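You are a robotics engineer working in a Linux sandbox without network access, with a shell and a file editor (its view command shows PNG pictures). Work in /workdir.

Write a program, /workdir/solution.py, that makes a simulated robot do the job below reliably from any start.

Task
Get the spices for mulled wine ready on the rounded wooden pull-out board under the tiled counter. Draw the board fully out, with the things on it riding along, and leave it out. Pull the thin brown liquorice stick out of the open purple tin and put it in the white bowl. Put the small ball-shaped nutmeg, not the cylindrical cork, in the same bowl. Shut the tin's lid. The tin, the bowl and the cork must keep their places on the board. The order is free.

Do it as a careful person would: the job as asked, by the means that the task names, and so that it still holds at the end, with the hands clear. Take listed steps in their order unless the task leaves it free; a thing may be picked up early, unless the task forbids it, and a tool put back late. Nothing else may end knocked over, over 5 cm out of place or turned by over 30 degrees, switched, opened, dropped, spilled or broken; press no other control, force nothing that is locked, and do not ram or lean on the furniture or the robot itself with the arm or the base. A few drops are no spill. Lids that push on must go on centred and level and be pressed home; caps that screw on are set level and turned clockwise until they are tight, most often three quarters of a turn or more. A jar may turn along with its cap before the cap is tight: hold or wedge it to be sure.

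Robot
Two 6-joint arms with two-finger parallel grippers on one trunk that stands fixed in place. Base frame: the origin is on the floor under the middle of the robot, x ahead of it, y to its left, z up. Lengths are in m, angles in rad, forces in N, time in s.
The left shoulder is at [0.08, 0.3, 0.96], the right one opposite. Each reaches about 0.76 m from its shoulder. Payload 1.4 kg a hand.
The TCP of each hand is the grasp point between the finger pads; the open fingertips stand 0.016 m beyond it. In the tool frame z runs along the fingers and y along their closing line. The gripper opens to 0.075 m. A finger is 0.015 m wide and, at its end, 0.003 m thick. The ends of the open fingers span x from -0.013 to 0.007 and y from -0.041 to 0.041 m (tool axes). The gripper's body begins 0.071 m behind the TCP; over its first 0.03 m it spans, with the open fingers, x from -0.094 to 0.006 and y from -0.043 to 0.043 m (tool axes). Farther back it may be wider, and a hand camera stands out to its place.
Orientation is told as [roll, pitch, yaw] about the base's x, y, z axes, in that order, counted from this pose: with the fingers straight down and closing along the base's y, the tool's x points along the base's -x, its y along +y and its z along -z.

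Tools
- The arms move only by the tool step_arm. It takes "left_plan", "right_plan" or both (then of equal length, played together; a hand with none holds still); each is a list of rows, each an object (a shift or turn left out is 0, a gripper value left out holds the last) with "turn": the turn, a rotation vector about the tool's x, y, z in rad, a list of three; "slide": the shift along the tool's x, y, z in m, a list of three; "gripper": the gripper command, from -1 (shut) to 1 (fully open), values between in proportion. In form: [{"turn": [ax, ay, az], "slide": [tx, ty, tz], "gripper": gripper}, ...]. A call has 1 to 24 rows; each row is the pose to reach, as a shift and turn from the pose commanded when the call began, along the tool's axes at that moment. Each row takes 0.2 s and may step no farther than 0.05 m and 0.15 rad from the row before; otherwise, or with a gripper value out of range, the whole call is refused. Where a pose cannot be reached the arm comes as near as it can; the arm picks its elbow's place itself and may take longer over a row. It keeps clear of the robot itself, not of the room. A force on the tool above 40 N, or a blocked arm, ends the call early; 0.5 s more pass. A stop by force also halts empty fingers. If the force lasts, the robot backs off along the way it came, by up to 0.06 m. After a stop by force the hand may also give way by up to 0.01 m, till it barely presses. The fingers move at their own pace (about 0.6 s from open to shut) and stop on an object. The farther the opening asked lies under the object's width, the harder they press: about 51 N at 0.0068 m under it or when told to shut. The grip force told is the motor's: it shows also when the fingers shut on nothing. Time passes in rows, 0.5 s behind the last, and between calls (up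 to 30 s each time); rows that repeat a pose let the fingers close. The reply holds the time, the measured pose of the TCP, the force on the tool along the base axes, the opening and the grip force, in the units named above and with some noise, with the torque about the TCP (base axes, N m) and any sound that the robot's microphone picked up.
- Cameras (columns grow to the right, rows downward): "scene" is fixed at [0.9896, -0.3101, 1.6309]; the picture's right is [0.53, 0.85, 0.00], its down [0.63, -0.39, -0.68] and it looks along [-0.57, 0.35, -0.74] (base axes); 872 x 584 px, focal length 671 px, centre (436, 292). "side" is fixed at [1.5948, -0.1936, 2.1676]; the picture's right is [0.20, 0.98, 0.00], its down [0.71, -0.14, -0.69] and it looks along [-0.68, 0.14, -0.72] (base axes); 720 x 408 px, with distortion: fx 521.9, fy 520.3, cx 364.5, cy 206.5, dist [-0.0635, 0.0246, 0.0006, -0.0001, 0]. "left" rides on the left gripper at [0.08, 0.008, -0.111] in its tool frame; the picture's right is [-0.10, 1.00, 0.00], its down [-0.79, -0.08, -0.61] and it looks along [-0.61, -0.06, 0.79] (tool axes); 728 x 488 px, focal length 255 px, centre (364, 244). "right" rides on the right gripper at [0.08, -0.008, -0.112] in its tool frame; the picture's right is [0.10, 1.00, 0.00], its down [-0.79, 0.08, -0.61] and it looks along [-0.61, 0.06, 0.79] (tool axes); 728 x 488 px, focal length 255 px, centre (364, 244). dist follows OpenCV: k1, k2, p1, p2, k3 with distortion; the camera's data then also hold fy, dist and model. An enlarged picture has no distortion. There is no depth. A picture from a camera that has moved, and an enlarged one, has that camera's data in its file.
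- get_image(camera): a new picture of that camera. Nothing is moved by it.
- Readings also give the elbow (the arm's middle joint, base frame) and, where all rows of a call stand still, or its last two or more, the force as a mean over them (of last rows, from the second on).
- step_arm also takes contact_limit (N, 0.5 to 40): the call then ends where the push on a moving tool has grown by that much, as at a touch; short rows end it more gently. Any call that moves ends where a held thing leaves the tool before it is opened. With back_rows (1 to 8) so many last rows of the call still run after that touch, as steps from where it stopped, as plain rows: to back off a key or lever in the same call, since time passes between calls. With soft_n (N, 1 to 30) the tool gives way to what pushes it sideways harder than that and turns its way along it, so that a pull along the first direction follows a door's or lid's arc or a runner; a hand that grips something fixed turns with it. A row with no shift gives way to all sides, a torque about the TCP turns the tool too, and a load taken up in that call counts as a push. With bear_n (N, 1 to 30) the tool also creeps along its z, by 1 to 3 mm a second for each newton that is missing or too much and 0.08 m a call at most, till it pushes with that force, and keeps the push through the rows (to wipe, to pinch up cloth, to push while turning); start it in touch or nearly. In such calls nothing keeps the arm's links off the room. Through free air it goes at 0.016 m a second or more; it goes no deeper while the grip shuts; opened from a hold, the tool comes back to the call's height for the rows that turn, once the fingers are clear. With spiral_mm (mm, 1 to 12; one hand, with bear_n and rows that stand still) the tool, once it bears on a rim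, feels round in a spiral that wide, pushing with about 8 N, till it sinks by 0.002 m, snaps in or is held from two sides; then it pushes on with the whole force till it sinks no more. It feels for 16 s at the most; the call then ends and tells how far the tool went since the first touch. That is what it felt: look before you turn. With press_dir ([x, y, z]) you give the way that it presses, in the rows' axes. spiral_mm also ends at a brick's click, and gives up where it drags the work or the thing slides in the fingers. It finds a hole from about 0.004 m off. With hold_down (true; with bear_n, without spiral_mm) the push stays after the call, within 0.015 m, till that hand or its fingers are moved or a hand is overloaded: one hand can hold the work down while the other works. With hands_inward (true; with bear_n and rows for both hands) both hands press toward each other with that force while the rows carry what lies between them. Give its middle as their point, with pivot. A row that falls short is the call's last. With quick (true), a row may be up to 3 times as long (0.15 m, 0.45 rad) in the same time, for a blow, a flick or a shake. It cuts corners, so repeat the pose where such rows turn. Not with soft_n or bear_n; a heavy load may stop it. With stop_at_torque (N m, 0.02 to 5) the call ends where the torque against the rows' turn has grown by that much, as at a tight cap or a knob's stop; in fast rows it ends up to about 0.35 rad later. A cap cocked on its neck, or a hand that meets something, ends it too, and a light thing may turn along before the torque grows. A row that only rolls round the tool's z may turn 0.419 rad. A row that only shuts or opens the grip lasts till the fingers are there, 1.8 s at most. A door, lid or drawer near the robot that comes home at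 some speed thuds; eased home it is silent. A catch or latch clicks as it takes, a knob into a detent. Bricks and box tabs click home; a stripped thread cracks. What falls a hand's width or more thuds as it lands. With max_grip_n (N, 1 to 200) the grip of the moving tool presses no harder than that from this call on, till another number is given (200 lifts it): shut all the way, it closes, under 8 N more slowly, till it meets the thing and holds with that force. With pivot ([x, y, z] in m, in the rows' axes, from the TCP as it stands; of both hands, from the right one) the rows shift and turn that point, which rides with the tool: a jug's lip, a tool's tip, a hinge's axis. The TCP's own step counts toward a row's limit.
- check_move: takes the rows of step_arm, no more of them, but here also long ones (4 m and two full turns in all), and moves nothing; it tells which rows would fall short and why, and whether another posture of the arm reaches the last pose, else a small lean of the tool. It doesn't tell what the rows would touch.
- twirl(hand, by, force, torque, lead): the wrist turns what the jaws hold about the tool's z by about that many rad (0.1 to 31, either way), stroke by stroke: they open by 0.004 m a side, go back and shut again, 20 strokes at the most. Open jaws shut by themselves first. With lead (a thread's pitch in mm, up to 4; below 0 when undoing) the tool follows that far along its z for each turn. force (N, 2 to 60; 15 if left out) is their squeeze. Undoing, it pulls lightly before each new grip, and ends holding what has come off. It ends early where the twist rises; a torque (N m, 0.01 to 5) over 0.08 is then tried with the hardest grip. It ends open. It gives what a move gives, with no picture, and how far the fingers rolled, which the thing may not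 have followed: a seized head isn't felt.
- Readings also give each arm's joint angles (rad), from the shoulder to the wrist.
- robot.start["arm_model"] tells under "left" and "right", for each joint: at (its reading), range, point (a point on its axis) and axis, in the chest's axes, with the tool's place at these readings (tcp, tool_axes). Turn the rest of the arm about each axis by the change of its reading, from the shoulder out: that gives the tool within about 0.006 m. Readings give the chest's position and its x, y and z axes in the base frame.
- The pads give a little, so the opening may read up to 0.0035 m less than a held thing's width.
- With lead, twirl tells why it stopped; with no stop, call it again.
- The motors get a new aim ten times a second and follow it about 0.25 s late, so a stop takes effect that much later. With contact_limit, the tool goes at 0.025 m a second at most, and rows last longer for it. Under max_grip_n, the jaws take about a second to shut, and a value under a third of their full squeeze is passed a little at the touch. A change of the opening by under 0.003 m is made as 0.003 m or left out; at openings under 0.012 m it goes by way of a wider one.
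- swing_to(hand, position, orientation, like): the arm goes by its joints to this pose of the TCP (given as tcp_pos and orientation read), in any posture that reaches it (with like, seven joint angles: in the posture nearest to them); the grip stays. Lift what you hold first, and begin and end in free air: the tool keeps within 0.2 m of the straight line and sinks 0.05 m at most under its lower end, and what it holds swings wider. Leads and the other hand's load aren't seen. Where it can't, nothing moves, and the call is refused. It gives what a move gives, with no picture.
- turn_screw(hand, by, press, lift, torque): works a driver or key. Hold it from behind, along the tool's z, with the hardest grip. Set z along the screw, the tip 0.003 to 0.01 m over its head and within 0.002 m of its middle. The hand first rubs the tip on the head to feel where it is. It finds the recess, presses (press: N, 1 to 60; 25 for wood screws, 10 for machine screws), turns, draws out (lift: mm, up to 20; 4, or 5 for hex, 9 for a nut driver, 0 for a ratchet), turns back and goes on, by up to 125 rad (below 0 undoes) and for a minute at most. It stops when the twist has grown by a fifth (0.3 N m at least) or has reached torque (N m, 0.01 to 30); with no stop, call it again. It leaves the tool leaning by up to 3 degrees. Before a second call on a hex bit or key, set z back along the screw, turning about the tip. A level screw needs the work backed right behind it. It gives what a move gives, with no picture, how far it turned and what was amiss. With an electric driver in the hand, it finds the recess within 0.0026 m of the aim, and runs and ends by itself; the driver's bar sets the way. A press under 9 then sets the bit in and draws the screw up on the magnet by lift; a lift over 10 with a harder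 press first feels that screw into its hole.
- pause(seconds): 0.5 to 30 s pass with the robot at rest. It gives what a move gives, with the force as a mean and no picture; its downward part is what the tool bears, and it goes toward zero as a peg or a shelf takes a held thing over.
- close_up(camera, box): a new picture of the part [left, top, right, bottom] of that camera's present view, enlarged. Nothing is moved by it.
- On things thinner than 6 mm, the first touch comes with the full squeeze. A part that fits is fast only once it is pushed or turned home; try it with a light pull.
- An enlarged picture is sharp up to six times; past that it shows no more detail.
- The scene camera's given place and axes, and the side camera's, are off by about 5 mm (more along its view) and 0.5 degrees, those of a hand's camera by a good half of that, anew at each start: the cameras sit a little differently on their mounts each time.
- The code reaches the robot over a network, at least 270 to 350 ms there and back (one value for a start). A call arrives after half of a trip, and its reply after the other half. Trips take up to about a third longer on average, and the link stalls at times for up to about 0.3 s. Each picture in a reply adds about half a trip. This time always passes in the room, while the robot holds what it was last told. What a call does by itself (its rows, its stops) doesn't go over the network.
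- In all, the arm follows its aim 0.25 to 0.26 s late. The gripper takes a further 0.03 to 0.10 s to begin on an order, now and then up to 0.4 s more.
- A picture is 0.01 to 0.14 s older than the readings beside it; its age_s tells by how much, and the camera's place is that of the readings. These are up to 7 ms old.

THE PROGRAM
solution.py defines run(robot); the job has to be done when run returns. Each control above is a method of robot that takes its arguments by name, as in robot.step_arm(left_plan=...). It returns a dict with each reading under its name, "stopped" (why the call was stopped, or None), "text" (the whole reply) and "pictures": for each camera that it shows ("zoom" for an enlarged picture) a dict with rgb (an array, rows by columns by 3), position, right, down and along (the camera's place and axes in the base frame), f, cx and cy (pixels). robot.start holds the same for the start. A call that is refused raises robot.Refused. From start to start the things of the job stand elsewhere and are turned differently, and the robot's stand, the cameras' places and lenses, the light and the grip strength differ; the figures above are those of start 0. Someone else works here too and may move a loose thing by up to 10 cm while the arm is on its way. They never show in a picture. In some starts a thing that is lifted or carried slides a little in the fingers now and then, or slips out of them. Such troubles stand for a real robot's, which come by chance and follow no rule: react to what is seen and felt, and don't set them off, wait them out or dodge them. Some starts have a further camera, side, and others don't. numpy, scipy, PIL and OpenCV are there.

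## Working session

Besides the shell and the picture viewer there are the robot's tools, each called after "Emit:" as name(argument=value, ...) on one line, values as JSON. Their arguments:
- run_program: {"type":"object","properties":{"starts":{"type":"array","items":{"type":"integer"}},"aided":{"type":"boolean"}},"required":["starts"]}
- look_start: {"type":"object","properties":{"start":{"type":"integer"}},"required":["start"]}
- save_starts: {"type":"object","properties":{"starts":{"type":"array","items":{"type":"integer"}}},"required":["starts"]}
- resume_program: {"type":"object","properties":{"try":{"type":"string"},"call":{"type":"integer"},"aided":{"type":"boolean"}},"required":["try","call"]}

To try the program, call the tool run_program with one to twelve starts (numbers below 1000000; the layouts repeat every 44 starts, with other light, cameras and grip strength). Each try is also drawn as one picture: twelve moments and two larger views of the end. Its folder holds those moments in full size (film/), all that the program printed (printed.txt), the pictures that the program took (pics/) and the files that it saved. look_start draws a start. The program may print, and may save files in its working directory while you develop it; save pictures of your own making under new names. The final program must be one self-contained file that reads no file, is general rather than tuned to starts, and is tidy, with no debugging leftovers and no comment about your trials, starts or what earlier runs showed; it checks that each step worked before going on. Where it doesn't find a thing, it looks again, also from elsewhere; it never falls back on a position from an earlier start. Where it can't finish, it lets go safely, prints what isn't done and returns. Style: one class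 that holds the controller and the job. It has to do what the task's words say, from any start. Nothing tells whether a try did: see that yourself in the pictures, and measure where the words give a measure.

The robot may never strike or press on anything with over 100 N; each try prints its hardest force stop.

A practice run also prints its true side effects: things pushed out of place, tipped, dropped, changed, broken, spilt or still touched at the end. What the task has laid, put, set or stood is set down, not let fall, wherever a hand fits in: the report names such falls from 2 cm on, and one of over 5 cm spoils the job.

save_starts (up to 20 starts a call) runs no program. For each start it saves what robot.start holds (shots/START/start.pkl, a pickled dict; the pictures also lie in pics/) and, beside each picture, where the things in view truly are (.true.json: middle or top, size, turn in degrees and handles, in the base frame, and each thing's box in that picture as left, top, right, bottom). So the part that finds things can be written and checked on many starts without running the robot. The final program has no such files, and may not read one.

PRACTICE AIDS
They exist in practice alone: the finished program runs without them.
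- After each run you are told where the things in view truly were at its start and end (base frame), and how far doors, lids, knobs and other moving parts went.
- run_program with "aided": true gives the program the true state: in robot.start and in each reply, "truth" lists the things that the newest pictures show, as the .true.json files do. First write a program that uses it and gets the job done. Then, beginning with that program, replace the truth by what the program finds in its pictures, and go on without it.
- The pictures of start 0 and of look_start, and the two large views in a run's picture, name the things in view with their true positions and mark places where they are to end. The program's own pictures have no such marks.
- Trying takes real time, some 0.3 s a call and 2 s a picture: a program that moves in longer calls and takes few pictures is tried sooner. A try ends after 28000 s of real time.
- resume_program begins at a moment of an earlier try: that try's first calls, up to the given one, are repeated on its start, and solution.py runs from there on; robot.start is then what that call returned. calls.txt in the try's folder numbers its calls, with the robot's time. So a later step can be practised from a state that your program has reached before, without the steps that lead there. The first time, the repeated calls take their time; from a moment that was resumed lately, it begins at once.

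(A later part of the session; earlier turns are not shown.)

```bash
cd /workdir/dev/n; ls; cat job.py | sed -n 1,420p
```

```text
__pycache__
cache
cc1.py
cc2.py
cc3.py
cc4.py
cc5.py
core.py
cs.pkl
cs.py
dims.py
e.py
e1.py
e10.py
e11.py
e12.py
e2.py
e3.py
e4.py
e5.py
e6.py
e7.py
e8.py
e9.py
ed.py
ev.pkl
ev.py
ev2.py
ev3.py
ev4.py
ev5.py
ev6.py
ev7.py
ev8.py
ev_job.pkl
ev_job_v6.pkl
fg.py
fg2.py
fg3.py
gm.py
hq.pkl
hq.py
hq.txt
hq2.py
hv.py
job.py
job_v0.py
job_v1.py
job_v2.py
job_v3.py
job_v4.py
job_v5.py
job_v6.py
job_v7.py
job_v8.py
lg.py
mv.py
o1.txt
o2.txt
pp.py
prep.py
q1.py
q2.py
q3.py
q4.py
q5.py
q6.py
rep.py
s1.py
s2.py
s3.py
s4.py
s5.py
s6.py
sh.py
sh2.py
snap.py
stub.py
t1.py
t10.py
t11.py
t12.py
t13.py
t1b.py
t2.py
t3.py
t4.py
t5.py
t6.py
t7.py
t8.py
t9.py
var.py
wrap.py
"""Gets the spices for mulled wine ready on the pull-out board.

The scene camera places models of the counter, the board, the tin and the bowl. Each hand's camera is matched
to the same models, which tells how the arm's joints differ from their readings. All grips and paths are then
chosen by reach and by clearance from these models. Poses are 4 x 4 matrices; lengths are in m, angles in rad.
"""
from itertools import product

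import cv2
import numpy as np
from numpy.linalg import inv, norm
from scipy.ndimage import map_coordinates
from scipy.spatial import ConvexHull
from scipy.spatial.transform import Rotation

X, Y, Z = np.eye(3)
HANDS = ("right", "left")
JOINTS = [0, 1, 3, 4, 5, 6]
PARKED, REACHING = np.array([[-0.55, -0.1, 1.9, 1.1, 1.57, 0.0], [0.3, 0.6, 1.6, 0.3, 1.4, 0.0]])
ELBOW_STRAIGHT, ELBOW_BENT = 0.28, 0.8
JOINT_RESERVE = np.array([0.04, 0.04, 0.16, 0.04, 0.15, 0.04])
JOINT_DOUBT = np.r_[np.radians([1.2, 1.5, 1.5, 3, 2, 2]), 0.008, 0.008, 0.004]
JOINT_PLAY = np.r_[np.radians([0.15, 0.15, 0.15, 0.4, 0.4, 0.5]), 0, 0, 0]

# Sections through the hand, in tool axes: z, least x, greatest x, and the thickness or the half width.
FINGER = [(0.016, -0.003, 0.004, 0.004), (-0.015, -0.025, 0.006, 0.0086), (-0.052, -0.049, 0.006, 0.024),
          (-0.071, -0.092, 0.006, 0.024)]
HAND_BLOCKS = [[(-0.071, -0.094, 0.006, 0.044), (-0.105, -0.094, 0.006, 0.044)],
               [(-0.105, -0.074, -0.014, 0.03), (-0.19, -0.074, -0.014, 0.03)],
               [(-0.106, -0.014, 0.065, 0.01), (-0.126, -0.014, 0.065, 0.01)],
               [(-0.1, 0.065, 0.1, 0.022), (-0.135, 0.065, 0.1, 0.022)]]
LINK_RADIUS, FULLY_OPEN = 0.05, 0.075

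# The furniture and the vessels. Their frames lie in the board's top, with x toward the board's front.
BOARD_TOP, BOARD_THICKNESS, BOARD_FRONT = 0.8, 0.028, np.array([0.277, 0.315])
BOARD_OUT = 0.18
COUNTER_HEIGHTS = (0.05, 0.1)
TIN_HALF, TIN_HEIGHT, TIN_FLOOR = np.array([0.055, 0.07]), 0.064, 0.004
HINGE, LID_THICKNESS, LID_OPEN = np.array([0.056, 0, 0.066]), 0.004, np.radians(110)
CLASP = np.array([[-0.066, -0.009, 0.002], [-0.066, 0.009, 0.002]])
BOWL_PROFILE = [(0.035, 0), (0.048, 0.012), (0.064, 0.03), (0.071, 0.046), (0.075, 0.061)]
BOWL_RADIUS, BOWL_HEIGHT, BOWL_DEPTH = 0.073, 0.061, 0.057

# The loose things as capsules along their frame's x: half length and radius; then the opening that takes them.
CAPSULES = {"stick": (0.0375, 0.005), "nutmeg": (0.001, 0.0105), "cork": (0.011, 0.0115)}
OPENINGS = {"stick": 0.026, "nutmeg": 0.046}
TILTS = np.radians([0, 7, 14, 21, 28, 34, 39, 43, 46, 48, 50, 57])

PURPLE, GREY, WOOD, WHITE = range(4)
HUES = {"tin": PURPLE, "bowl": WHITE, "board": WOOD, "counter": WHITE}
# The ways in which a surface may outshine a brown thing on it, as weights of log red, green and blue.
BACKDROPS = {"tin": [(2.5, -9, 7)], "bowl": [(0, 0, 2.5)], "board": [(4.5, 0, 0), (1.5, 6, -7.5)]}
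# The evidence that a thing needs on each surface, and how much less will do where it is known to lie.
NEEDED = {"stick": {"tin": 0.35, "bowl": 0.3, "board": 0.48}, "nutmeg": {"tin": 0.52, "bowl": 0.3, "board": 0.45},
          "cork": {"board": 0.35}}
KNOWN = 0.13


def pose(place=(0, 0, 0), axes=np.eye(3)):
    place = np.asarray(place, float)
    frame = np.zeros(np.broadcast_shapes(place.shape[:-1], axes.shape[:-2]) + (4, 4))
    frame[..., :3, :3], frame[..., :3, 3], frame[..., 3, 3] = axes, place, 1
    return frame


def turn(axis, angle):
    vector = np.asarray(angle, float)[..., None] * axis
    return pose(axes=Rotation.from_rotvec(vector.reshape(-1, 3)).as_matrix().reshape(vector.shape + (3,)))


def turn_vector(frame):
    return Rotation.from_matrix(frame[..., :3, :3].reshape(-1, 3, 3)).as_rotvec().reshape(frame.shape[:-2] + (3,))


def pointing(heading, tilt, lean=0.0):
    """Tool axes with the fingers tilted from straight down toward a heading, the camera behind them."""
    return turn(Z, heading) @ turn(Y, np.pi - np.asarray(tilt)) @ turn(X, lean)


def apply(frame, points):
    return points @ frame[..., :3, :3].swapaxes(-1, -2) + frame[..., None, :3, 3]


def unit(vector):
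    return vector / (norm(vector, axis=-1, keepdims=True) + 1e-12)


def least_step(slopes, miss):
    """The damped least-squares step that makes up for a miss."""
    return np.linalg.solve(slopes @ slopes.swapaxes(-1, -2) + 1e-4 * np.eye(6), slopes @ miss[..., None])[..., 0]


def strain(joints):
    """How near an arm is to a stretched elbow or a straight wrist, where its friction reads as a large force."""
    return np.maximum(ELBOW_BENT - joints[..., 2], 0) + np.maximum(0.4 - np.sin(joints[..., 4]), 0)


def grid(*values):
    """All combinations of the values, one to a row."""
    return np.stack(np.meshgrid(*values, indexing="ij"), -1).reshape(-1, len(values)).astype(float)


def resample(path, strides, count):
    """A path with steps of these lengths, cut anew into so many even steps."""
    run = np.append(0, np.cumsum(strides))
    return np.stack([np.interp(np.linspace(0, run[-1], count + 1), run, values) for values in path.T], 1)


def lathe(profile, count=36):
    """Points on the rings (radius, height) of a round thing."""
    angle = np.linspace(0, 2 * np.pi, count, endpoint=False)
    return np.vstack([np.c_[r * np.cos(angle), r * np.sin(angle), np.full(count, z)] for r, z in profile])


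def rounded_box(half, heights, radius=0.0065):
    corners = grid((-1, 1), (-1, 1), heights) * np.append(half - radius, 1)
    return (corners[:, None] + lathe([(radius, 0)], 8)).reshape(-1, 3)


def swell(points, radius):
    """Points round a ball at each of these points."""
    return (points[:, None] + radius * lathe([(0.6, -0.8), (1, 0), (0.6, 0.8)], 8)).reshape(-1, 3)


def box_distance(points, centre, half):
    beyond = np.abs(points - centre) - half
    return norm(np.maximum(beyond, 0), axis=-1) + np.minimum(beyond.max(-1), 0)


def hull_distance(points, corners):
    """At least how far points are from a convex part."""
    planes = np.unique(ConvexHull(corners).equations.round(6), axis=0)
    return np.maximum.reduce([points @ plane[:3] + plane[3] for plane in planes])


def border(half, height):
    """Points round a level rectangle."""
    share = np.linspace(-1, 1, 15)
    return np.vstack([grid(share, (-1, 1), [1]), grid((-1, 1), share, [1])]) * [*half, height]


def skin(corners, spacing):
    """Points all over a block that is given by its eight corners."""
    corners = corners.reshape(2, 2, 2, 3)
    for axis in range(3):
        length = norm(np.diff(corners, axis=axis), axis=-1).max()
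        share = np.linspace(0, 1, int(length / spacing) + 2)
        corners = np.moveaxis(np.tensordot(np.c_[1 - share, share], corners, (1, axis)), 0, axis)
    outer = np.ones(corners.shape[:3], bool)
    outer[1:-1, 1:-1, 1:-1] = False
    return corners[outer]


def finger_blocks(opening):
    return [np.array([(x, side * (opening / 2 + y), z) for z, x0, x1, thick in FINGER[k:k + 2]
                      for x in (x0, x1) for y in (0, thick)]) for k in range(3) for side in (1, -1)]


def hand_blocks():
    return [np.array([(x, y, z) for z, x0, x1, half in block for x in (x0, x1) for y in (-half, half)])
            for block in HAND_BLOCKS]


def make_view(picture):
    """A picture as its camera, its log colours and a map for each hue."""
    logs = np.log(cv2.GaussianBlur(picture["rgb"].astype(np.float32), (0, 0), 0.8) + 12)
    red, green, blue = np.moveaxis(logs, -1, 0)
    purple = np.clip(np.minimum(red + blue - 2 * green, 2 * (red - green) + 0.1), -0.1, 0.6)
    axes = np.stack([picture[key] for key in ("right", "down", "along")], 1)
    return {"frame": pose(picture["position"], axes), "f": picture["f"], "logs": logs,
            "centre": np.array([picture["cx"], picture["cy"]]) - 0.5, "clear": np.ones(red.shape, bool),
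            "hues": np.stack([purple, np.minimum(blue - red, 0), np.maximum(green - blue, 0), blue / 2])}


def project(view, points):
    local = (points - view["frame"][:3, 3]) @ view["frame"][:3, :3]
    return local[..., :2] / np.maximum(local[..., 2:], 0.005) * view["f"] + view["centre"]


def sample(image, pixels, layer=None):
    where = [pixels[..., 1], pixels[..., 0]]
    if layer is not None:
        where.insert(0, np.broadcast_to(layer, pixels.shape[:-1]))
    return map_coordinates(image, where, order=0 if image.dtype == bool else 1)


def cover(view, parts, grow=0):
    """The pixels that these convex parts cover."""
    mask = np.zeros(view["clear"].shape, np.uint8)
    for part in parts:
        part = part[(part - view["frame"][:3, 3]) @ view["frame"][:3, 2] > 0.005]
        if len(part) > 2:
            cv2.fillConvexPoly(mask, cv2.convexHull(np.round(project(view, part)).astype(np.int32)), 1)
    return cv2.dilate(mask, np.ones((2 * grow + 1,) * 2, np.uint8)) > 0


def outline(view, parts, hues, others=()):
    """Points on the outline of convex parts, their outward normals in the picture, and their hues."""
    found = []
    for k, (part, hue) in enumerate(zip(parts, hues)):
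        pixels = project(view, part)
        ring = cv2.convexHull(pixels.astype(np.float32), returnPoints=False)[:, 0]
        ring = np.append(ring, ring[0])
        sides = np.diff(pixels[ring], axis=0)
        run = np.append(0, np.cumsum(norm(sides, axis=1)))
        marks = np.arange(0, run[-1], 5)
        points = np.stack([np.interp(marks, run, values) for values in part[ring].T], 1)
        normals = unit(sides[np.searchsorted(run, marks, "right") - 1, ::-1] * [1, -1])
        at = project(view, points)
        keep = ~sample(cover(view, [*parts[:k], *parts[k + 1:], *others], 2), at)
        keep &= (np.abs(at - view["centre"]) < np.array(view["clear"].shape[::-1]) / 2 + 60).all(1)
        found.append((points[keep], normals[keep], np.full(keep.sum(), hue)))
    return [np.concatenate(column) for column in zip(*found)]


def contrast(view, pixels, normals, hues, reach):
    """By how much the hue drops across these edge points, and which of them are in sight."""
    inner, outer = pixels - reach * normals, pixels + reach * normals
    seen = sample(view["clear"], inner) & sample(view["clear"], outer)
    return (sample(view["hues"], inner, hues) - sample(view["hues"], outer, hues)) * seen, seen


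class Job:
    """The controller of both arms, and the job."""

    def __init__(self, robot):
        self.robot, self.state = robot, robot.start
        self.random = np.random.default_rng(0)
        self.chest = pose(self.state["chest position"], np.transpose(self.state["chest axes"]))
        self.fixed_cameras = [name for name in ("scene", "side") if name in robot.start["pictures"]]
        self.camera_shift = {name: np.zeros(3) for name in robot.start["pictures"]}
        self.error = {hand: np.zeros(9) for hand in HANDS}
        self.doubt = {hand: np.diag(JOINT_DOUBT ** 2) for hand in HANDS}
        self.frames = {}
        self.places = {}
        self.things = {}
        self.whereabouts = {"stick": "tin", "nutmeg": "board", "cork": "board"}
        self.lifted = set()
        self.relays = {"stick": 0, "nutmeg": 0}
        self.lid = LID_OPEN
        self.drawn = None
        self.held = None
        self.working = None

    # Kinematics

    def joints(self, hand):
        return np.array(self.state[hand + "_joint angles"])[JOINTS]

    def opening(self, hand):
        return self.state[hand + "_gripper_width"]

    def chain(self, hand, joints, corrected=True):
        """The tool's pose, and a point on each joint's axis with that axis."""
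        model, error = self.robot.start["arm_model"][hand], self.error[hand] * corrected
        frame = np.broadcast_to(pose(error[6:]) @ self.chest, joints.shape[:-1] + (4, 4))
        points, axes = [], []
        for k, index in enumerate(JOINTS):
            point, axis = np.array(model["point"][index]), unit(np.array(model["axis"][index]))
            points.append(frame[..., :3, :3] @ point + frame[..., :3, 3])
            axes.append(frame[..., :3, :3] @ axis)
            frame = frame @ pose(point) @ turn(axis, joints[..., k] + error[k] - model["at"][index]) @ pose(-point)
        return frame @ pose(model["tcp"], np.transpose(model["tool_axes"])), np.stack(points, -2), np.stack(axes, -2)

    def tool(self, hand):
        return self.chain(hand, self.joints(hand))[0]

    def base(self, hand):
        return self.chain(hand, PARKED)[1][0]

    def limits(self, hand):
        low, high = np.array(self.robot.start["arm_model"][hand]["range"])[JOINTS].T
        low[2] = ELBOW_STRAIGHT
        return low, high

    def solve(self, hand, tools, guess):
        """The joint angles that come nearest to tool poses, and what they have to spare (below 0: out of reach)."""
        low, high = self.limits(hand)
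        joints = np.broadcast_to(guess, tools.shape[:-2] + (6,))
        for _ in range(16):
            tool, points, axes = self.chain(hand, joints)
            miss = np.concatenate([(tools - tool)[..., :3, 3], 0.2 * turn_vector(tools @ tool.swapaxes(-1, -2))], -1)
            if np.abs(miss).max() < 1e-4:
                break
            slopes = np.concatenate([np.cross(axes, tool[..., None, :3, 3] - points), 0.2 * axes], -1)
            step = least_step(slopes, miss)
            stuck = np.where(step < 0, joints <= low, joints >= high)
            step = least_step(slopes * ~stuck[..., None], miss)
            joints = np.clip(joints + step / np.maximum(2 * np.abs(step).max(-1, keepdims=True), 1), low, high)
        slack = (np.minimum(joints - low, high - joints) - JOINT_RESERVE).min(-1)
        return joints, np.where(norm(miss, axis=-1) < 1e-3, slack, -1)

    # The models of the room and of the arms

    def lid_frame(self):
        return self.frames["tin"] @ pose(HINGE) @ turn(Y, self.lid) @ pose(-TIN_HALF[0] * X)

    def parts(self, *names):
        """The convex parts of those named things that have been found; an open lid comes last."""
        board = lathe([(1, 0), (1, -BOARD_THICKNESS)], 72) * np.append(BOARD_FRONT, 1)
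        height = TIN_HEIGHT if self.lid else HINGE[2] + LID_THICKNESS
        shapes = {"tin": rounded_box(TIN_HALF, (0, height)), "bowl": lathe(BOWL_PROFILE),
                  "board": np.vstack([board[board[:, 0] >= 0], board[board[:, 0] >= 0] * [0, 1, 1] - 0.15 * X]),
                  "counter": grid((-0.3, 0), np.linspace(-0.5, 0.5, 11), COUNTER_HEIGHTS)}
        parts = [apply(self.frames[name], shapes[name]) for name in names if name in self.frames]
        if "tin" in names and "tin" in self.frames and self.lid:
            parts.append(apply(self.lid_frame(), rounded_box(TIN_HALF, (0, LID_THICKNESS))))
        return parts

    def arm_parts(self, hand):
        tool, points, _ = self.chain(hand, self.joints(hand))
        links = [swell(points[k:k + 2], LINK_RADIUS) for k in range(1, 5)]
        return [apply(tool, block) for block in finger_blocks(self.opening(hand)) + hand_blocks()], links

    def inside_edge(self, points):
        """How far points lie within the board's edge, seen from above."""
        local = apply(inv(self.frames["board"]), points)[..., :2]
        return (1 - norm(np.maximum(local, [0, -np.inf]) / BOARD_FRONT, axis=-1)) * BOARD_FRONT.mean()

    def thing_distance(self, name, points):
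        half, radius = CAPSULES[name]
        return box_distance(apply(inv(self.things[name]), points), 0, half * X) - radius

    def distance(self, points):
        """How far points are from the nearest obstacle."""
        tin, bowl, counter = (apply(inv(self.frames[name]), points) for name in ("tin", "bowl", "counter"))
        lid = apply(inv(self.lid_frame()), points)
        across, above = norm(bowl[..., :2], axis=-1), bowl[..., 2] - BOWL_HEIGHT
        gaps = [np.maximum(box_distance(tin, 0, [*TIN_HALF + 0.002, TIN_HEIGHT]),
                           -box_distance(tin, (TIN_FLOOR + 1) * Z, [*TIN_HALF - 0.002, 1])),
                box_distance(lid, LID_THICKNESS / 2 * Z, [*TIN_HALF, LID_THICKNESS / 2]),
                np.where(above > 0, np.hypot(across - BOWL_RADIUS, above),
                         np.abs(np.hypot(across / BOWL_RADIUS, above / BOWL_DEPTH) - 1) * 0.065) - 0.003,
                np.maximum(-self.inside_edge(points), np.abs(tin[..., 2] + BOARD_THICKNESS / 2) - BOARD_THICKNESS / 2),
                box_distance(counter, [-1, 0, -1], [1, 2, 1 + COUNTER_HEIGHTS[1]]),
                box_distance(points - self.chest[:3, 3], [0, 0, -0.5], [0.14, 0.44, 0.425])]
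        return np.min(gaps + [self.thing_distance(name, points) for name in self.things], axis=0)

    def rims(self):
        """Points on the edges that may poke into the hand, and their radii."""
        rims = [(apply(self.frames["tin"], border(TIN_HALF, TIN_HEIGHT - 0.001)), 0.001),
                (apply(self.lid_frame(), np.vstack([border(TIN_HALF, LID_THICKNESS / 2), CLASP])), LID_THICKNESS / 2),
                (apply(self.frames["bowl"], lathe([(BOWL_RADIUS, BOWL_HEIGHT - 0.002)], 40)), 0.003)]
        rims += [(apply(frame, self.spine(name)), CAPSULES[name][1]) for name, frame in self.things.items()]
        return np.vstack([points for points, _ in rims]), np.hstack([[radius] * len(points) for points, radius in rims])

    def clearance(self, hand, joints, opening, touching=False):
        """How far the arm stays from all obstacles. When touching, the fingertips and their load don't count."""
        blocks = (finger_blocks(opening) + hand_blocks())[2 * touching:]
        tool, pivots, _ = self.chain(hand, joints)
        rims, radii = self.rims()
        rims, share = apply(inv(tool), rims), np.linspace(0.3, 1, 6)[:, None]
        elbow, wrist, knuckle = np.split(pivots[..., 2:5, :], 3, -2)
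        forearm = np.concatenate([elbow + share * (wrist - elbow), knuckle], -2)
        gaps = [self.distance(apply(tool, np.vstack([skin(block, 0.04) for block in blocks]))),
                self.distance(forearm) - LINK_RADIUS, *(hull_distance(rims, block) - radii for block in blocks)]
        if self.held and not touching:
            name, grasp = self.held
            gaps.append(self.distance(apply(tool @ grasp, self.spine(name))) - CAPSULES[name][1])
        return np.min([gap.min(-1) for gap in gaps], axis=0)

    @staticmethod
    def spine(name):
        return np.outer(np.linspace(-1, 1, 9), CAPSULES[name][0] * X)

    def rest_height(self, name, where, frames):
        """The height of a thing's middle when it lies there."""
        half, radius = CAPSULES[name]
        if where == "bowl":
            ends = apply(inv(self.frames["bowl"]) @ frames, self.spine(name))
            across = np.minimum(norm(ends[..., :2], axis=-1).max(-1) / (BOWL_RADIUS - 0.003 - radius), 1)
            return BOARD_TOP + BOWL_HEIGHT - (BOWL_DEPTH - 0.003 - radius) * np.sqrt(1 - across ** 2)
        if where == "tin":
            return BOARD_TOP + radius + (TIN_FLOOR if self.lid > 0.5 else HINGE[2] + LID_THICKNESS)
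        return BOARD_TOP + radius + half * (name == "cork")

    # Planning

    def choose(self, hand, routes, bonus, opening, enough=0.015, touching=True, least=0.0):
        """The best of these routes (rows of tool poses): its merit and its index.

        A route must be in reach and have the least clearance; more than enough brings no further merit.
        """
        best, order = (-np.inf, None), np.argsort(-bonus, kind="stable")
        for start in range(0, len(order), 150):
            some = order[start:start + 150]
            if best[0] > bonus[some[0]] + enough:
                break
            joints, slack = self.solve(hand, routes[some, 0], REACHING)
            some, joints = some[slack > 0], joints[slack > 0]
            if len(some):
                joints, slack = self.solve(hand, routes[some], joints[:, None])
                reached = slack.min(1) > 0
                some, joints, slack = some[reached], joints[reached], slack.min(1)[reached]
            if len(some):
                gap = self.clearance(hand, joints, opening, touching).min(1)
                merit = bonus[some] + np.minimum(gap, enough) + 3 * np.minimum(gap - 0.006, 0)
                merit -= 0.015 * np.maximum(0.15 - slack, 0) + 1.5 * enough * strain(joints).max(1)
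                merit[gap <= least] = -np.inf
                best = max(best, (merit.max(), some[merit.argmax()]), key=lambda choice: choice[0])
        return best

    @staticmethod
    def from_above(tools, lift):
        """Routes down to these poses, a little aslant along the fingers."""
        upward = Z - 0.25 * tools[:, None, :3, 2] * [1, 1, 0]
        return pose(upward * lift * np.array([[1], [0.6], [0.3], [0]])) @ tools[:, None]

    def plan_grasp(self, hand, name, frame, where):
        """The merit of the best way down to a thing, and that route."""
        if name == "stick":
            headings, leans, along = np.add.outer([0, np.pi], [-0.25, 0, 0.25]).ravel(), range(-3, 4), range(-2, 3)
        else:
            headings, leans, along = np.arange(24) * np.pi / 12, range(-1, 2), [0]
        heading, tilt, lean, along = (grid(headings, TILTS, leans, along) * [1, 1, 0.14, 0.01]).T
        tools = frame @ pose(np.outer(along, X)) @ pointing(heading, tilt, lean) @ pose([0.004, 0, -0.008])
        tips = apply(tools, np.vstack(finger_blocks(OPENINGS[name])[:2]))[..., 2].min(1)
        tools[:, 2, 3] += frame[2, 3] - CAPSULES[name][1] - tips
        bonus = -0.008 * np.abs(tilt - 0.35) - 0.016 * np.abs(lean) - 0.1 * np.abs(along)
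        bonus -= 0.012 * np.abs(np.sin(heading)) * (name == "stick")
```

```bash
cd /workdir/dev/n; cat job.py | sed -n 420,820p
```

```text
        bonus -= 0.012 * np.abs(np.sin(heading)) * (name == "stick")
        routes = self.from_above(tools, 0.08 if where == "tin" else 0.06)
        merit, k = self.choose(hand, routes, bonus, OPENINGS[name], least=-0.01 * (where == "tin"))
        return merit, None if k is None else routes[k]

    def set_downs(self, name, frame, tool, where, spots):
        """Ways to set a thing down at these spots: its frames there, the tool's routes, and how plain each is."""
        pitches = (-0.2, 0, 0.2) if name == "stick" else np.linspace(-0.6, 0.6, 7)
        index, yaw, pitch = grid(range(len(spots)), np.linspace(-np.pi, np.pi, 24, endpoint=False), pitches).T
        level = pose(spots[index.astype(int)]) @ turn(Z, yaw)
        frames = level @ pose(axes=frame[:3, :3])
        frames[:, 2, 3] = self.rest_height(name, where, frames)
        level[:, 2, 3] = frames[:, 2, 3] + 0.004 + CAPSULES[name][0] * np.abs(pitch)
        tools = level @ turn(tool[:3, 1], pitch) @ pose(-frame[:3, 3]) @ tool
        bonus = -0.001 * np.abs(yaw) - (0.025 if name == "stick" else 0.003) * np.abs(pitch)
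        return frames, self.from_above(tools, 0.06), bonus

    def plan_into_bowl(self, hand, name, frame, tool):
        centre = self.frames["bowl"][:3, 3]
        spots = centre + np.vstack([0 * X, lathe([(0.018, 0)], 8)])
        frames, routes, bonus = self.set_downs(name, frame, tool, "bowl", spots)
        bonus -= 0.1 * norm((frames[:, :3, 3] - centre)[:, :2], axis=1)
        for other in set(self.things) - {name}:
            gap = self.thing_distance(other, apply(frames, self.spine(name))).min(1) - CAPSULES[name][1]
            bonus += np.minimum(gap - 0.006, 0)
        merit, k = self.choose(hand, routes, bonus, 2 * CAPSULES[name][1] + 0.012)
        return (merit, None, None) if k is None else (merit, routes[k], frames[k])

    def prospect(self, hand, name, frame, where):
        """The merit of a hand's grip on a thing, and whether that hand can bring it on to the bowl."""
        merit, route = self.plan_grasp(hand, name, frame, where)
        return merit, route is not None and self.plan_into_bowl(hand, name, frame, route[-1])[0] > 0.003

    def plan_relay(self, hand, name, frame, tool):
        """A free spot on the board where this hand can set a thing down, best one that suits the other hand."""
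        spots = apply(self.frames["board"], grid(np.arange(-0.12, 0.26, 0.02), np.arange(-0.28, 0.28, 0.02), [0.025]))
        other, urge = HANDS[hand == "right"], 0.012 * (1 + self.relays[name])
        reach = norm((spots - self.base(hand))[:, :2], axis=1)
        spots = spots[(self.distance(spots) > 0.024) & (self.inside_edge(spots) > 0.035) & (reach < 0.68)]
        spots = spots[box_distance(apply(inv(self.frames["tin"]), spots), 0, [*TIN_HALF, 1]) > 0]
        spots = spots[norm(spots - self.frames["bowl"][:3, 3], axis=1) > BOWL_RADIUS + 0.02]
        frames, routes, bonus = self.set_downs(name, frame, tool, "board", spots)
        spines = apply(frames, self.spine(name))
        bonus += 0.3 * np.minimum(self.inside_edge(spines).min(1) - 0.05, 0)
        bonus += np.minimum(np.min([self.distance(spines + rise * Z) for rise in (0.015, 0.055)], (0, 2)) - 0.02, 0)
        bonus -= np.interp(norm((frames[:, :3, 3] - self.base(other))[:, :2], axis=1), (0.5, 0.68), (0, 0.8 * urge))
        best = (-np.inf, None, None)
        for _ in range(8):
            merit, k = self.choose(hand, routes, bonus, OPENINGS[name], 0.02)
            if k is None or merit < best[0]:
                break
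            lid, self.lid = self.lid, 0.0
            onward, direct = self.prospect(other, name, frames[k], "board")
            self.lid = lid
            merit += np.clip(onward - 0.01, -urge, 0) if direct else -urge
            best = max(best, (merit, routes[k], frames[k]), key=lambda choice: choice[0])
            far = norm(apply(frames, self.spine(name)) - spines[k], axis=-1).max(1) > 0.04
            frames, routes, bonus, spines = frames[far], routes[far], bonus[far], spines[far]
        return best

    # Motion

    def strides(self, hand, paths):
        """The length of each step along paths of joint angles, in which turns and the joints' own ways count."""
        tools = self.chain(hand, paths)[0]
        steps = inv(tools[..., :-1, :, :]) @ tools[..., 1:, :, :]
        return np.maximum.reduce([norm(steps[..., :3, 3], axis=-1), 0.25 * norm(turn_vector(steps), axis=-1),
                                  0.25 * np.abs(np.diff(paths, axis=-2)).max(-1)])

    def subdivide(self, hand, path, pace):
        """The way from the arm's present joint angles along a path, in even steps no longer than pace."""
        path = resample(np.vstack([self.joints(hand), path]), np.ones(len(path)), 8 * len(path) + 32)
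        strides = self.strides(hand, path)
        return resample(path, strides, int(strides.sum() / pace) + 1)

    def play(self, hand, path, pace):
        """Moves the arm along a path in short stretches, each of which makes up for the lag of the one before.

        It goes on after a stop that the arm's strain accounts for.
        """
        path, stops = self.subdivide(hand, path, pace)[1:], 0
        while len(path):
            count = int(np.ceil(len(path) / np.ceil(len(path) / 8)))
            tools = self.chain(hand, self.subdivide(hand, path[:count], pace)[:25], False)[0]
            moves = inv(tools[0]) @ tools[1:]
            self.step(hand, [{"slide": move[:3, 3].tolist(), "turn": turn_vector(move).tolist()} for move in moves])
            if self.state["stopped"]:
                stops += 1
                if stops > 2 or strain(self.joints(hand)) < 0.1:
                    raise RuntimeError(f"the {hand} arm was stopped: {self.state['stopped']}")
                count = np.argmin(norm(path[:count] - self.joints(hand), axis=1))
            path = path[count:]

    def step(self, hand, rows, **options):
        self.state = self.robot.step_arm(**{hand + "_plan": rows}, **options)

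    def grip(self, hand, opening, force=200):
        for _ in range(3):
            self.step(hand, [{"gripper": 2 * opening / FULLY_OPEN - 1}], max_grip_n=force)
            if not self.state["stopped"]:
                return
        raise RuntimeError(f"the {hand} fingers were stopped: {self.state['stopped']}")

    def slide(self, hand, *tools, pace=0.012):
        """Moves the tool through these poses in straight lines."""
        path = [self.tool(hand)]
        for tool in tools:
            move = inv(path[-1]) @ tool
            share = np.linspace(0, 1, int(norm(move[:3, 3]) / 0.02) + 2)[1:]
            path.extend(path[-1] @ pose(np.outer(share, move[:3, 3])) @ turn(turn_vector(move), share))
        path = np.array(path[1:])
        joints = self.solve(hand, path, self.joints(hand))[0]
        if norm((self.chain(hand, joints)[0] - path)[:, :3, 3], axis=1).max() > 0.02:
            raise RuntimeError(f"the {hand} arm doesn't reach that far")
        self.play(hand, joints, pace)

    def press(self, hand, force):
        """Lets the tool sink till it bears on what is under it."""
        self.step(hand, [{"slide": [0, 0, 0]}] * 10, bear_n=force, press_dir=(-self.tool(hand)[2, :3]).tolist())

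    def settle(self, hand, tool, within=0.002):
        """Makes up for the arm's lag till the tool is at this pose; its height counts less."""
        for _ in range(3):
            now = self.tool(hand)
            if norm((tool - now)[:3, 3] * [1, 1, 0.4]) < within and norm(turn_vector(inv(now) @ tool)) < 0.03:
                break
            self.slide(hand, tool)

    def creep(self, hand, start, end):
        """Takes the tool along a line in short steps, each of which makes up for the lag of the one before."""
        way = (end - start)[:3, 3]
        self.settle(hand, start, 0.003)
        for share in np.linspace(0, 1, int(norm(way) / 0.012) + 2)[1:]:
            self.slide(hand, pose(share * way) @ start)

    def travel(self, hand, goal):
        """Takes the arm to these joint angles on a short curve that keeps clear; a load stays over the board."""
        start, share = self.joints(hand), np.linspace(0, 1, 41)[:, None]
        line = start + share * (goal - start)
        bends = np.hstack([3 * share * (1 - share) ** 2, 3 * share ** 2 * (1 - share)])
        margin = 0.045 if self.error[hand].any() else 0.06
        low, high = self.limits(hand)
        best = np.zeros((2, 6))
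        for spread in (0,) + (0.4, 0.3, 0.2, 0.14, 0.1, 0.07, 0.05, 0.03) * 4:
            noise = spread * self.random.normal(size=(40 if spread else 1, 2, 6)) * [0.7, 1, 1.3, 1.5, 1, 0.7]
            tries = best + noise * (self.random.random(noise.shape) < 0.6)
            tries[0] = best
            curves = np.clip(line + bends @ tries, low, high)
            strides = self.strides(hand, curves)
            paths = np.array([resample(curve, lengths, 28) for curve, lengths in zip(curves, strides)])
            gaps, places = self.clearance(hand, paths, self.opening(hand)), self.chain(hand, paths)[0][..., :3, 3]
            toll = 1 + 20 * np.maximum(1 - gaps / margin, 0) ** 2 + 500 * np.maximum(0.01 - gaps, 0) + 5 * strain(paths)
            if self.held:
                toll += 20 * np.maximum(0.04 - self.inside_edge(places), 0)
            cost = toll.mean(1) * strides.sum(1) + 0.5 * norm(np.diff(places, axis=1), axis=2).sum(1)
            k = np.argmin(cost + 0.01 * norm(tries, axis=2).sum(1))
            best, gap, ends = tries[k], gaps[k].min(), gaps[k, [0, -1]].min()
            if gap >= margin if spread == 0 else spread == 0.03 and gap > 0.9 * min(margin, ends):
                break
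        path = self.subdivide(hand, curves[k, 1:], 0.008)
        if self.clearance(hand, path, self.opening(hand)).min() < min(0.01, ends - 0.002):
            raise RuntimeError(f"no clear path for the {hand} arm")
        self.play(hand, path[1:], 0.014 if self.held else 0.028)
        if norm((self.tool(hand) - self.chain(hand, goal)[0])[:3, 3]) > 0.035:
            raise RuntimeError(f"the {hand} arm is held up")

    def approach(self, hand, tool):
        """Brings the tool to a pose in free air, after the other arm has made room."""
        if self.working != hand:
            self.park()
        self.working = hand
        goal, slack = self.solve(hand, tool, REACHING)
        if slack < -0.02:
            raise RuntimeError(f"the {hand} hand can't get there")
        self.travel(hand, goal)
        self.settle(hand, tool, 0.004)

    def park(self):
        if self.working:
            self.travel(self.working, PARKED)
        self.working = None

    # Seeing

    def align(self, view, edges, twists, spread):
        """Moves an outline along twists till it lies on the picture's edges.

        Gives the shift along each twist, its covariance, and how many points lie on an edge and are in sight.
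        """
        points, normals, hues = edges
        motion = twists[:, :3] + np.cross(twists[:, 3:], points[:, None])
        stiffness, root = inv(spread), np.linalg.cholesky(spread)

        def pixels(shifts):
            return project(view, points + np.tensordot(shifts, motion, (-1, 1)))

        shift = np.zeros(len(twists))
        for scale, reach in ((1, 14), (0.7, 12), (0.4, 9), (0.2, 6), (0.1, 4)):
            tries = np.vstack([shift, shift + scale * self.random.normal(size=(400, len(shift))) @ root.T])
            merit = np.clip(contrast(view, pixels(tries), normals, hues, reach)[0], -0.1, 0.35).sum(1)
            shift = tries[np.argmax(merit - 0.1 * (tries @ stiffness * tries).sum(1))]
        for reach in (10, 6, 4, 3, 2, 2):
            at, offsets = pixels(shift), np.arange(-2 * reach, 2 * reach + 1)
            slopes = ((pixels(shift + 1e-4 * np.eye(len(shift))) - at) * normals).sum(-1) / 1e-4
            drop, seen = contrast(view, at + offsets[:, None, None] * normals, normals, hues, 1.5 + reach / 4)
            weight, seen = np.maximum(drop, 0) ** 3, seen[2 * reach]
            peak = offsets[(weight * np.exp(-0.5 * (offsets / reach) ** 2)[:, None]).argmax(0)]
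            weight *= np.abs(offsets[:, None] - peak) <= 3
            miss = offsets @ weight / (weight.sum(0) + 1e-9)
            trust = np.minimum(weight.max(0) / 0.25 ** 3, 1) * seen
            for _ in range(5):
                pull = slopes * trust / (1 + (2 * miss / reach) ** 2) ** 2 / (3 * reach)
                firmness = pull @ slopes.T + stiffness
                change = np.linalg.solve(firmness, pull @ miss - stiffness @ shift)
                shift, miss = shift + change, miss - change @ slopes
        return shift, inv(firmness), ((np.abs(miss) < 2.5) & (trust > 0.2)).sum(), max(seen.sum(), 60)

    def edges(self, view, *names):
        parts = [(part, HUES[name]) for name in names for part in self.parts(name)]
        others = {"tin", "bowl", "counter" if "board" in names else "tin"} - set(names)
        edges = outline(view, *zip(*parts), self.parts(*others))
        if names[0] in ("board", "counter"):
            front = apply(inv(self.frames[names[0]]), edges[0])[:, 0] > (0.02 if names[0] == "board" else -0.001)
            edges = [column[front] for column in edges]
        return edges

    def fit(self, view, name, guesses, spread, least=0.45):
        """Finds where a modelled thing stands, starting from each guess; spread is in its x, y and yaw."""
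        known, best = self.frames.get(name), (0, None)
        for guess in guesses:
            self.frames[name] = guess
            twists = np.array([[*guess[:3, 0], 0, 0, 0], [*guess[:3, 1], 0, 0, 0], [*np.cross(guess[:3, 3], Z), *Z]])
            (x, y, yaw), _, hits, seen = self.align(view, self.edges(view, name), twists, np.diag(spread) ** 2)
            if hits > least * seen and hits > best[0]:
                best = (hits, guess @ pose([x, y, 0]) @ turn(Z, yaw))
        del self.frames[name]
        if best[0] or known is not None:
            self.frames[name] = best[1] if best[0] else known
        return best[0] > 0

    def seek(self, view, name):
        """Looks for a vessel round its old place, for it may have been moved."""
        guesses = self.frames[name] @ pose(np.vstack([0 * X, lathe([(0.04, 0), (0.08, 0)], 8)]))
        if name == "tin":
            guesses = (guesses[:, None] @ turn(Z, [0, -0.45, 0.45])).reshape(-1, 4, 4)
        return self.fit(view, name, guesses, (0.02, 0.02, 0.15 if name == "tin" else 0.001), 0.8)

    def picture(self, camera, around=None):
        """A view from a camera where it is believed to be; a fixed one is enlarged round the given points."""
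        if camera in HANDS or around is None:
            view = make_view(self.robot.get_image(camera=camera)["pictures"][camera])
        else:
            whole = make_view(self.robot.start["pictures"][camera])
            pixels, size = project(whole, around), whole["clear"].shape[::-1]
            low, high = np.clip([pixels.min(0) - 10, pixels.max(0) + 10], 0, size)
            half = max(*(high - low) / size, 0.2) * np.array(size) / 2
            middle = np.clip((low + high) / 2, half, size - half)
            box = [int(value) for value in (*(middle - half), *(middle + half))]
            view = make_view(self.robot.close_up(camera=camera, box=box)["pictures"]["zoom"])
        view["frame"] = view["frame"] @ pose(self.camera_shift[camera])
        if camera in HANDS:
            view["frame"] = self.tool(camera) @ inv(self.chain(camera, self.joints(camera), False)[0]) @ view["frame"]
        for hand in HANDS:
            blocks, links = self.arm_parts(hand)
            own = [*blocks[:4], np.vstack(blocks[4:7])]
            view["clear"] &= ~(cover(view, own, 3) if hand == camera else cover(view, blocks + links, 8))
        return view

    def look(self, camera, around=None):
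        """A view that agrees with the models, or None. The scene camera moves the models, the others follow."""
        view = self.picture(camera, np.vstack(self.parts("tin", "bowl")) if around is None else around)
        if camera == "scene":
            for name, yaw in (("tin", 0.05), ("bowl", 0.001)):
                if not self.fit(view, name, [self.frames[name]], (0.012, 0.012, yaw), 0.55):
                    self.seek(view, name)
            return view
        if camera in HANDS:
            before, points, axes = self.chain(camera, self.joints(camera))
            twists = -np.vstack([np.c_[np.cross(points, axes), axes], np.eye(6)[:3]])
            spread = self.doubt[camera] + np.diag(JOINT_PLAY ** 2)
        else:
            twists, spread = -np.c_[view["frame"][:3, :3].T, np.zeros((3, 3))], 0.02 ** 2 * np.eye(3)
        shift, doubt, hits, seen = self.align(view, self.edges(view, "tin", "bowl"), twists, spread)
        view["matched"] = hits > 0.55 * seen
        if view["matched"] and camera in HANDS:
            self.error[camera], self.doubt[camera] = self.error[camera] + shift, doubt
            view["frame"] = self.tool(camera) @ inv(before) @ view["frame"]
        elif view["matched"]:
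            self.camera_shift[camera] += shift
            view["frame"] = view["frame"] @ pose(shift)
        return view if view["matched"] or camera in HANDS else None

    def peer(self, hand, target, side=0.0):
        """Takes a hand's camera to where it sees a point well."""
        toward = target - self.base(hand)
        swing, tilt, away = grid(np.linspace(-1.2, 1.2, 13), np.linspace(0.3, 1.1, 9), np.linspace(0.13, 0.25, 5)).T
        axes = pointing(np.arctan2(toward[1], toward[0]) + swing, tilt)
        tools = pose(target) @ axes @ pose(-0.02 * X - np.outer(away, Z))
        bonus = -0.02 * np.abs(swing - side) - 0.02 * np.abs(tilt - 0.55) - 0.1 * away
        k = self.choose(hand, tools[:, None], bonus, self.opening(hand), 0.055, False)[1]
        if k is None:
            raise RuntimeError(f"the {hand} hand finds no place to look from")
        self.approach(hand, tools[k])

    def calibrate(self, hand):
        """Before a hand starts to work, it looks at the tin till its views match the models."""
        count = 2 if not self.error[hand].any() else int(self.working != hand)
        for side in (0.0, 0.5, -0.5, 0.25, -0.25, 0.8):
            if count:
                self.peer(hand, self.frames["tin"][:3, 3] + 0.04 * Z, side)
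                count -= self.look(hand)["matched"]
        if count:
            self.park()
            self.look("scene")
            raise RuntimeError(f"the {hand} camera doesn't make out the tin")
        if "nutmeg" not in self.things:
            self.spot("nutmeg", [hand])

    def centre_camera(self, hand):
        """Finds from the fingers in its picture how a hand's camera sits on its mount."""
        view = make_view(self.robot.start["pictures"][hand])
        tool = self.chain(hand, self.joints(hand), False)[0]
        edges = outline(view, [apply(tool, block) for block in finger_blocks(self.opening(hand))[:4]], [GREY] * 4)
        sides = apply(inv(tool), edges[0])[:, 2] > FINGER[2][0] + 0.002
        twists, spread = -np.c_[view["frame"][:3, :3].T, np.zeros((3, 3))], np.diag([0.003, 0.003, 0.005]) ** 2
        shift, _, hits, seen = self.align(view, [column[sides] for column in edges], twists, spread)
        self.camera_shift[hand] = shift * (hits > 0.2 * seen)

    def surface(self, view, where, name):
        """The pixels in which the tin's floor or lid, the bowl's inside or the board could show this thing."""
        shown, _, *lid = self.parts(where, "tin")
        hiding = self.parts("tin", "bowl", "counter") if where == "board" else lid
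        hiding.append(swell(apply(self.lid_frame(), CLASP), 0.008))
        top = shown[:, 2].max()
        hidden = ~cover(view, [shown[shown[:, 2] > top - 0.001]]) | cover(view, hiding)
        for other, frame in self.things.items():
            if other != name and self.whereabouts[other] == where:
                halo = CAPSULES[other][1] * (3.5 if where == "board" else 1.3)
                hidden |= cover(view, [swell(apply(frame, self.spine(other)), halo)])
        if where == "board":
            hidden |= view["hues"][PURPLE] > 0.25
        above = view["frame"][2, 3] > top + 0.015
        return view["clear"] & (cv2.dilate(np.uint8(hidden), np.ones((5, 5))) == 0) & above

    @staticmethod
    def evidence(view, shades, surface, frames, half, radius):
        """How sharply a ball's or a rod's outline shows at each of these frames: -0.4 to 0.6, 0 where hidden."""
        ends = (np.arange(12 if radius > 0.008 else 4) + 0.5) * np.pi / (6 if radius > 0.008 else 2)
        sides = grid(np.linspace(-1, 1, int(half / 0.0025) + 2)[1:-1], (-np.pi / 2, np.pi / 2))
        along, angle = np.vstack([np.c_[np.sign(np.cos(ends)), ends], sides]).T[:, None, :, None]
        centre, axis = frames[:, None, :3, 3], frames[:, None, :3, 0]
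        ray = unit(centre - view["frame"][:3, 3])
        across = unit(np.cross(axis, ray))
        lengthwise, sidewise = np.cos(angle) * np.cross(ray, across), np.sin(angle) * across
        if half > radius / 2:
            squash = np.abs((ray * axis).sum(-1, keepdims=True))
            rim = centre + (half + radius) * along * axis + radius * (squash * lengthwise + sidewise)
        else:
            rim = centre + radius * (lengthwise + sidewise)
        pixels = np.linspace(*(project(view, rim + off * (lengthwise + sidewise)) for off in (-0.005, 0.005)), 6)
        profiles = np.array([sample(shade, pixels) for shade in shades])
        steps = profiles[:, 2:] - profiles[:, :-2] - 0.35 * np.maximum(profiles[:, -1:] - profiles[:, :1], 0)
        steps = np.clip(steps, 0, 1).max(0) * np.array([0.85, 1, 1, 0.85])[:, None, None]
        return ((steps.max(0) - 0.4) * sample(surface, pixels[[0, -2]]).all(0)).mean(1)

    def search(self, view, name, where, near=None):
        """The best evidence for a thing on one surface, or close to a frame there, and its frame."""
        half, radius = CAPSULES[name]
        if near is not None:
            spots = near[:3, 3] + grid(*[np.arange(-0.015, 0.016, 0.003)] * 2, [0])
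        elif where == "board":
            spots = apply(self.frames["board"], grid(np.arange(-0.15, 0.28, 0.004), np.arange(-0.32, 0.32, 0.004), [0]))
            spots = spots[(self.inside_edge(spots) > 0) & (apply(inv(self.frames["counter"]), spots)[:, 0] > 0.02)]
        else:
            reach = TIN_HALF - radius if where == "tin" else (0.03, 0.03)
            spots = apply(self.frames[where], grid(*(np.arange(-r, r, 0.003) for r in reach), [0]))
        shades = [view["logs"] @ np.float32(cue) for cue in BACKDROPS[where]]
        surface = self.surface(view, where, name)

        def rate(tries, half):
            frames = pose(tries[:, :3]) @ turn(Z, tries[:, 3]) @ turn(Y, np.pi / 2 * (name == "cork"))
            frames[:, 2, 3] = self.rest_height(name, where, frames)
            return self.evidence(view, shades, surface, frames, half, radius), frames

        spots = np.c_[spots, np.zeros(len(spots))]
        spots = spots[np.argsort(-rate(spots, 0.0 if name == "stick" else half)[0])[:300]]
        tries = np.vstack([spots + [0, 0, 0, k * np.pi / 20] for k in range(20 if name == "stick" else 1)])
        best = tries[np.argmax(rate(tries, half)[0])]
        for scale in (1, 1, 0.5):
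            steps = scale * self.random.normal(size=(400, 4)) * [0.002 + half / 4, 0.002, 0, 0.06 * (name == "stick")]
            tries = best + steps @ turn(Z, best[3]).T
            best = tries[np.argsort(-rate(tries, half)[0])[:25]].mean(0)
        score, frames = rate(best[None], half)
        return score[0], frames[0]

    def recognise(self, view, name, lenience=0.0):
        """Tells whether a thing shows in a view. Its place is noted, or forgotten if that is seen to be empty."""
        searches, in_sight = [], 1
        if name in self.things:
            known, where = self.things[name], self.whereabouts[name]
            pixels = project(view, swell(apply(known, self.spine(name)), 1.3 * CAPSULES[name][1]))
```

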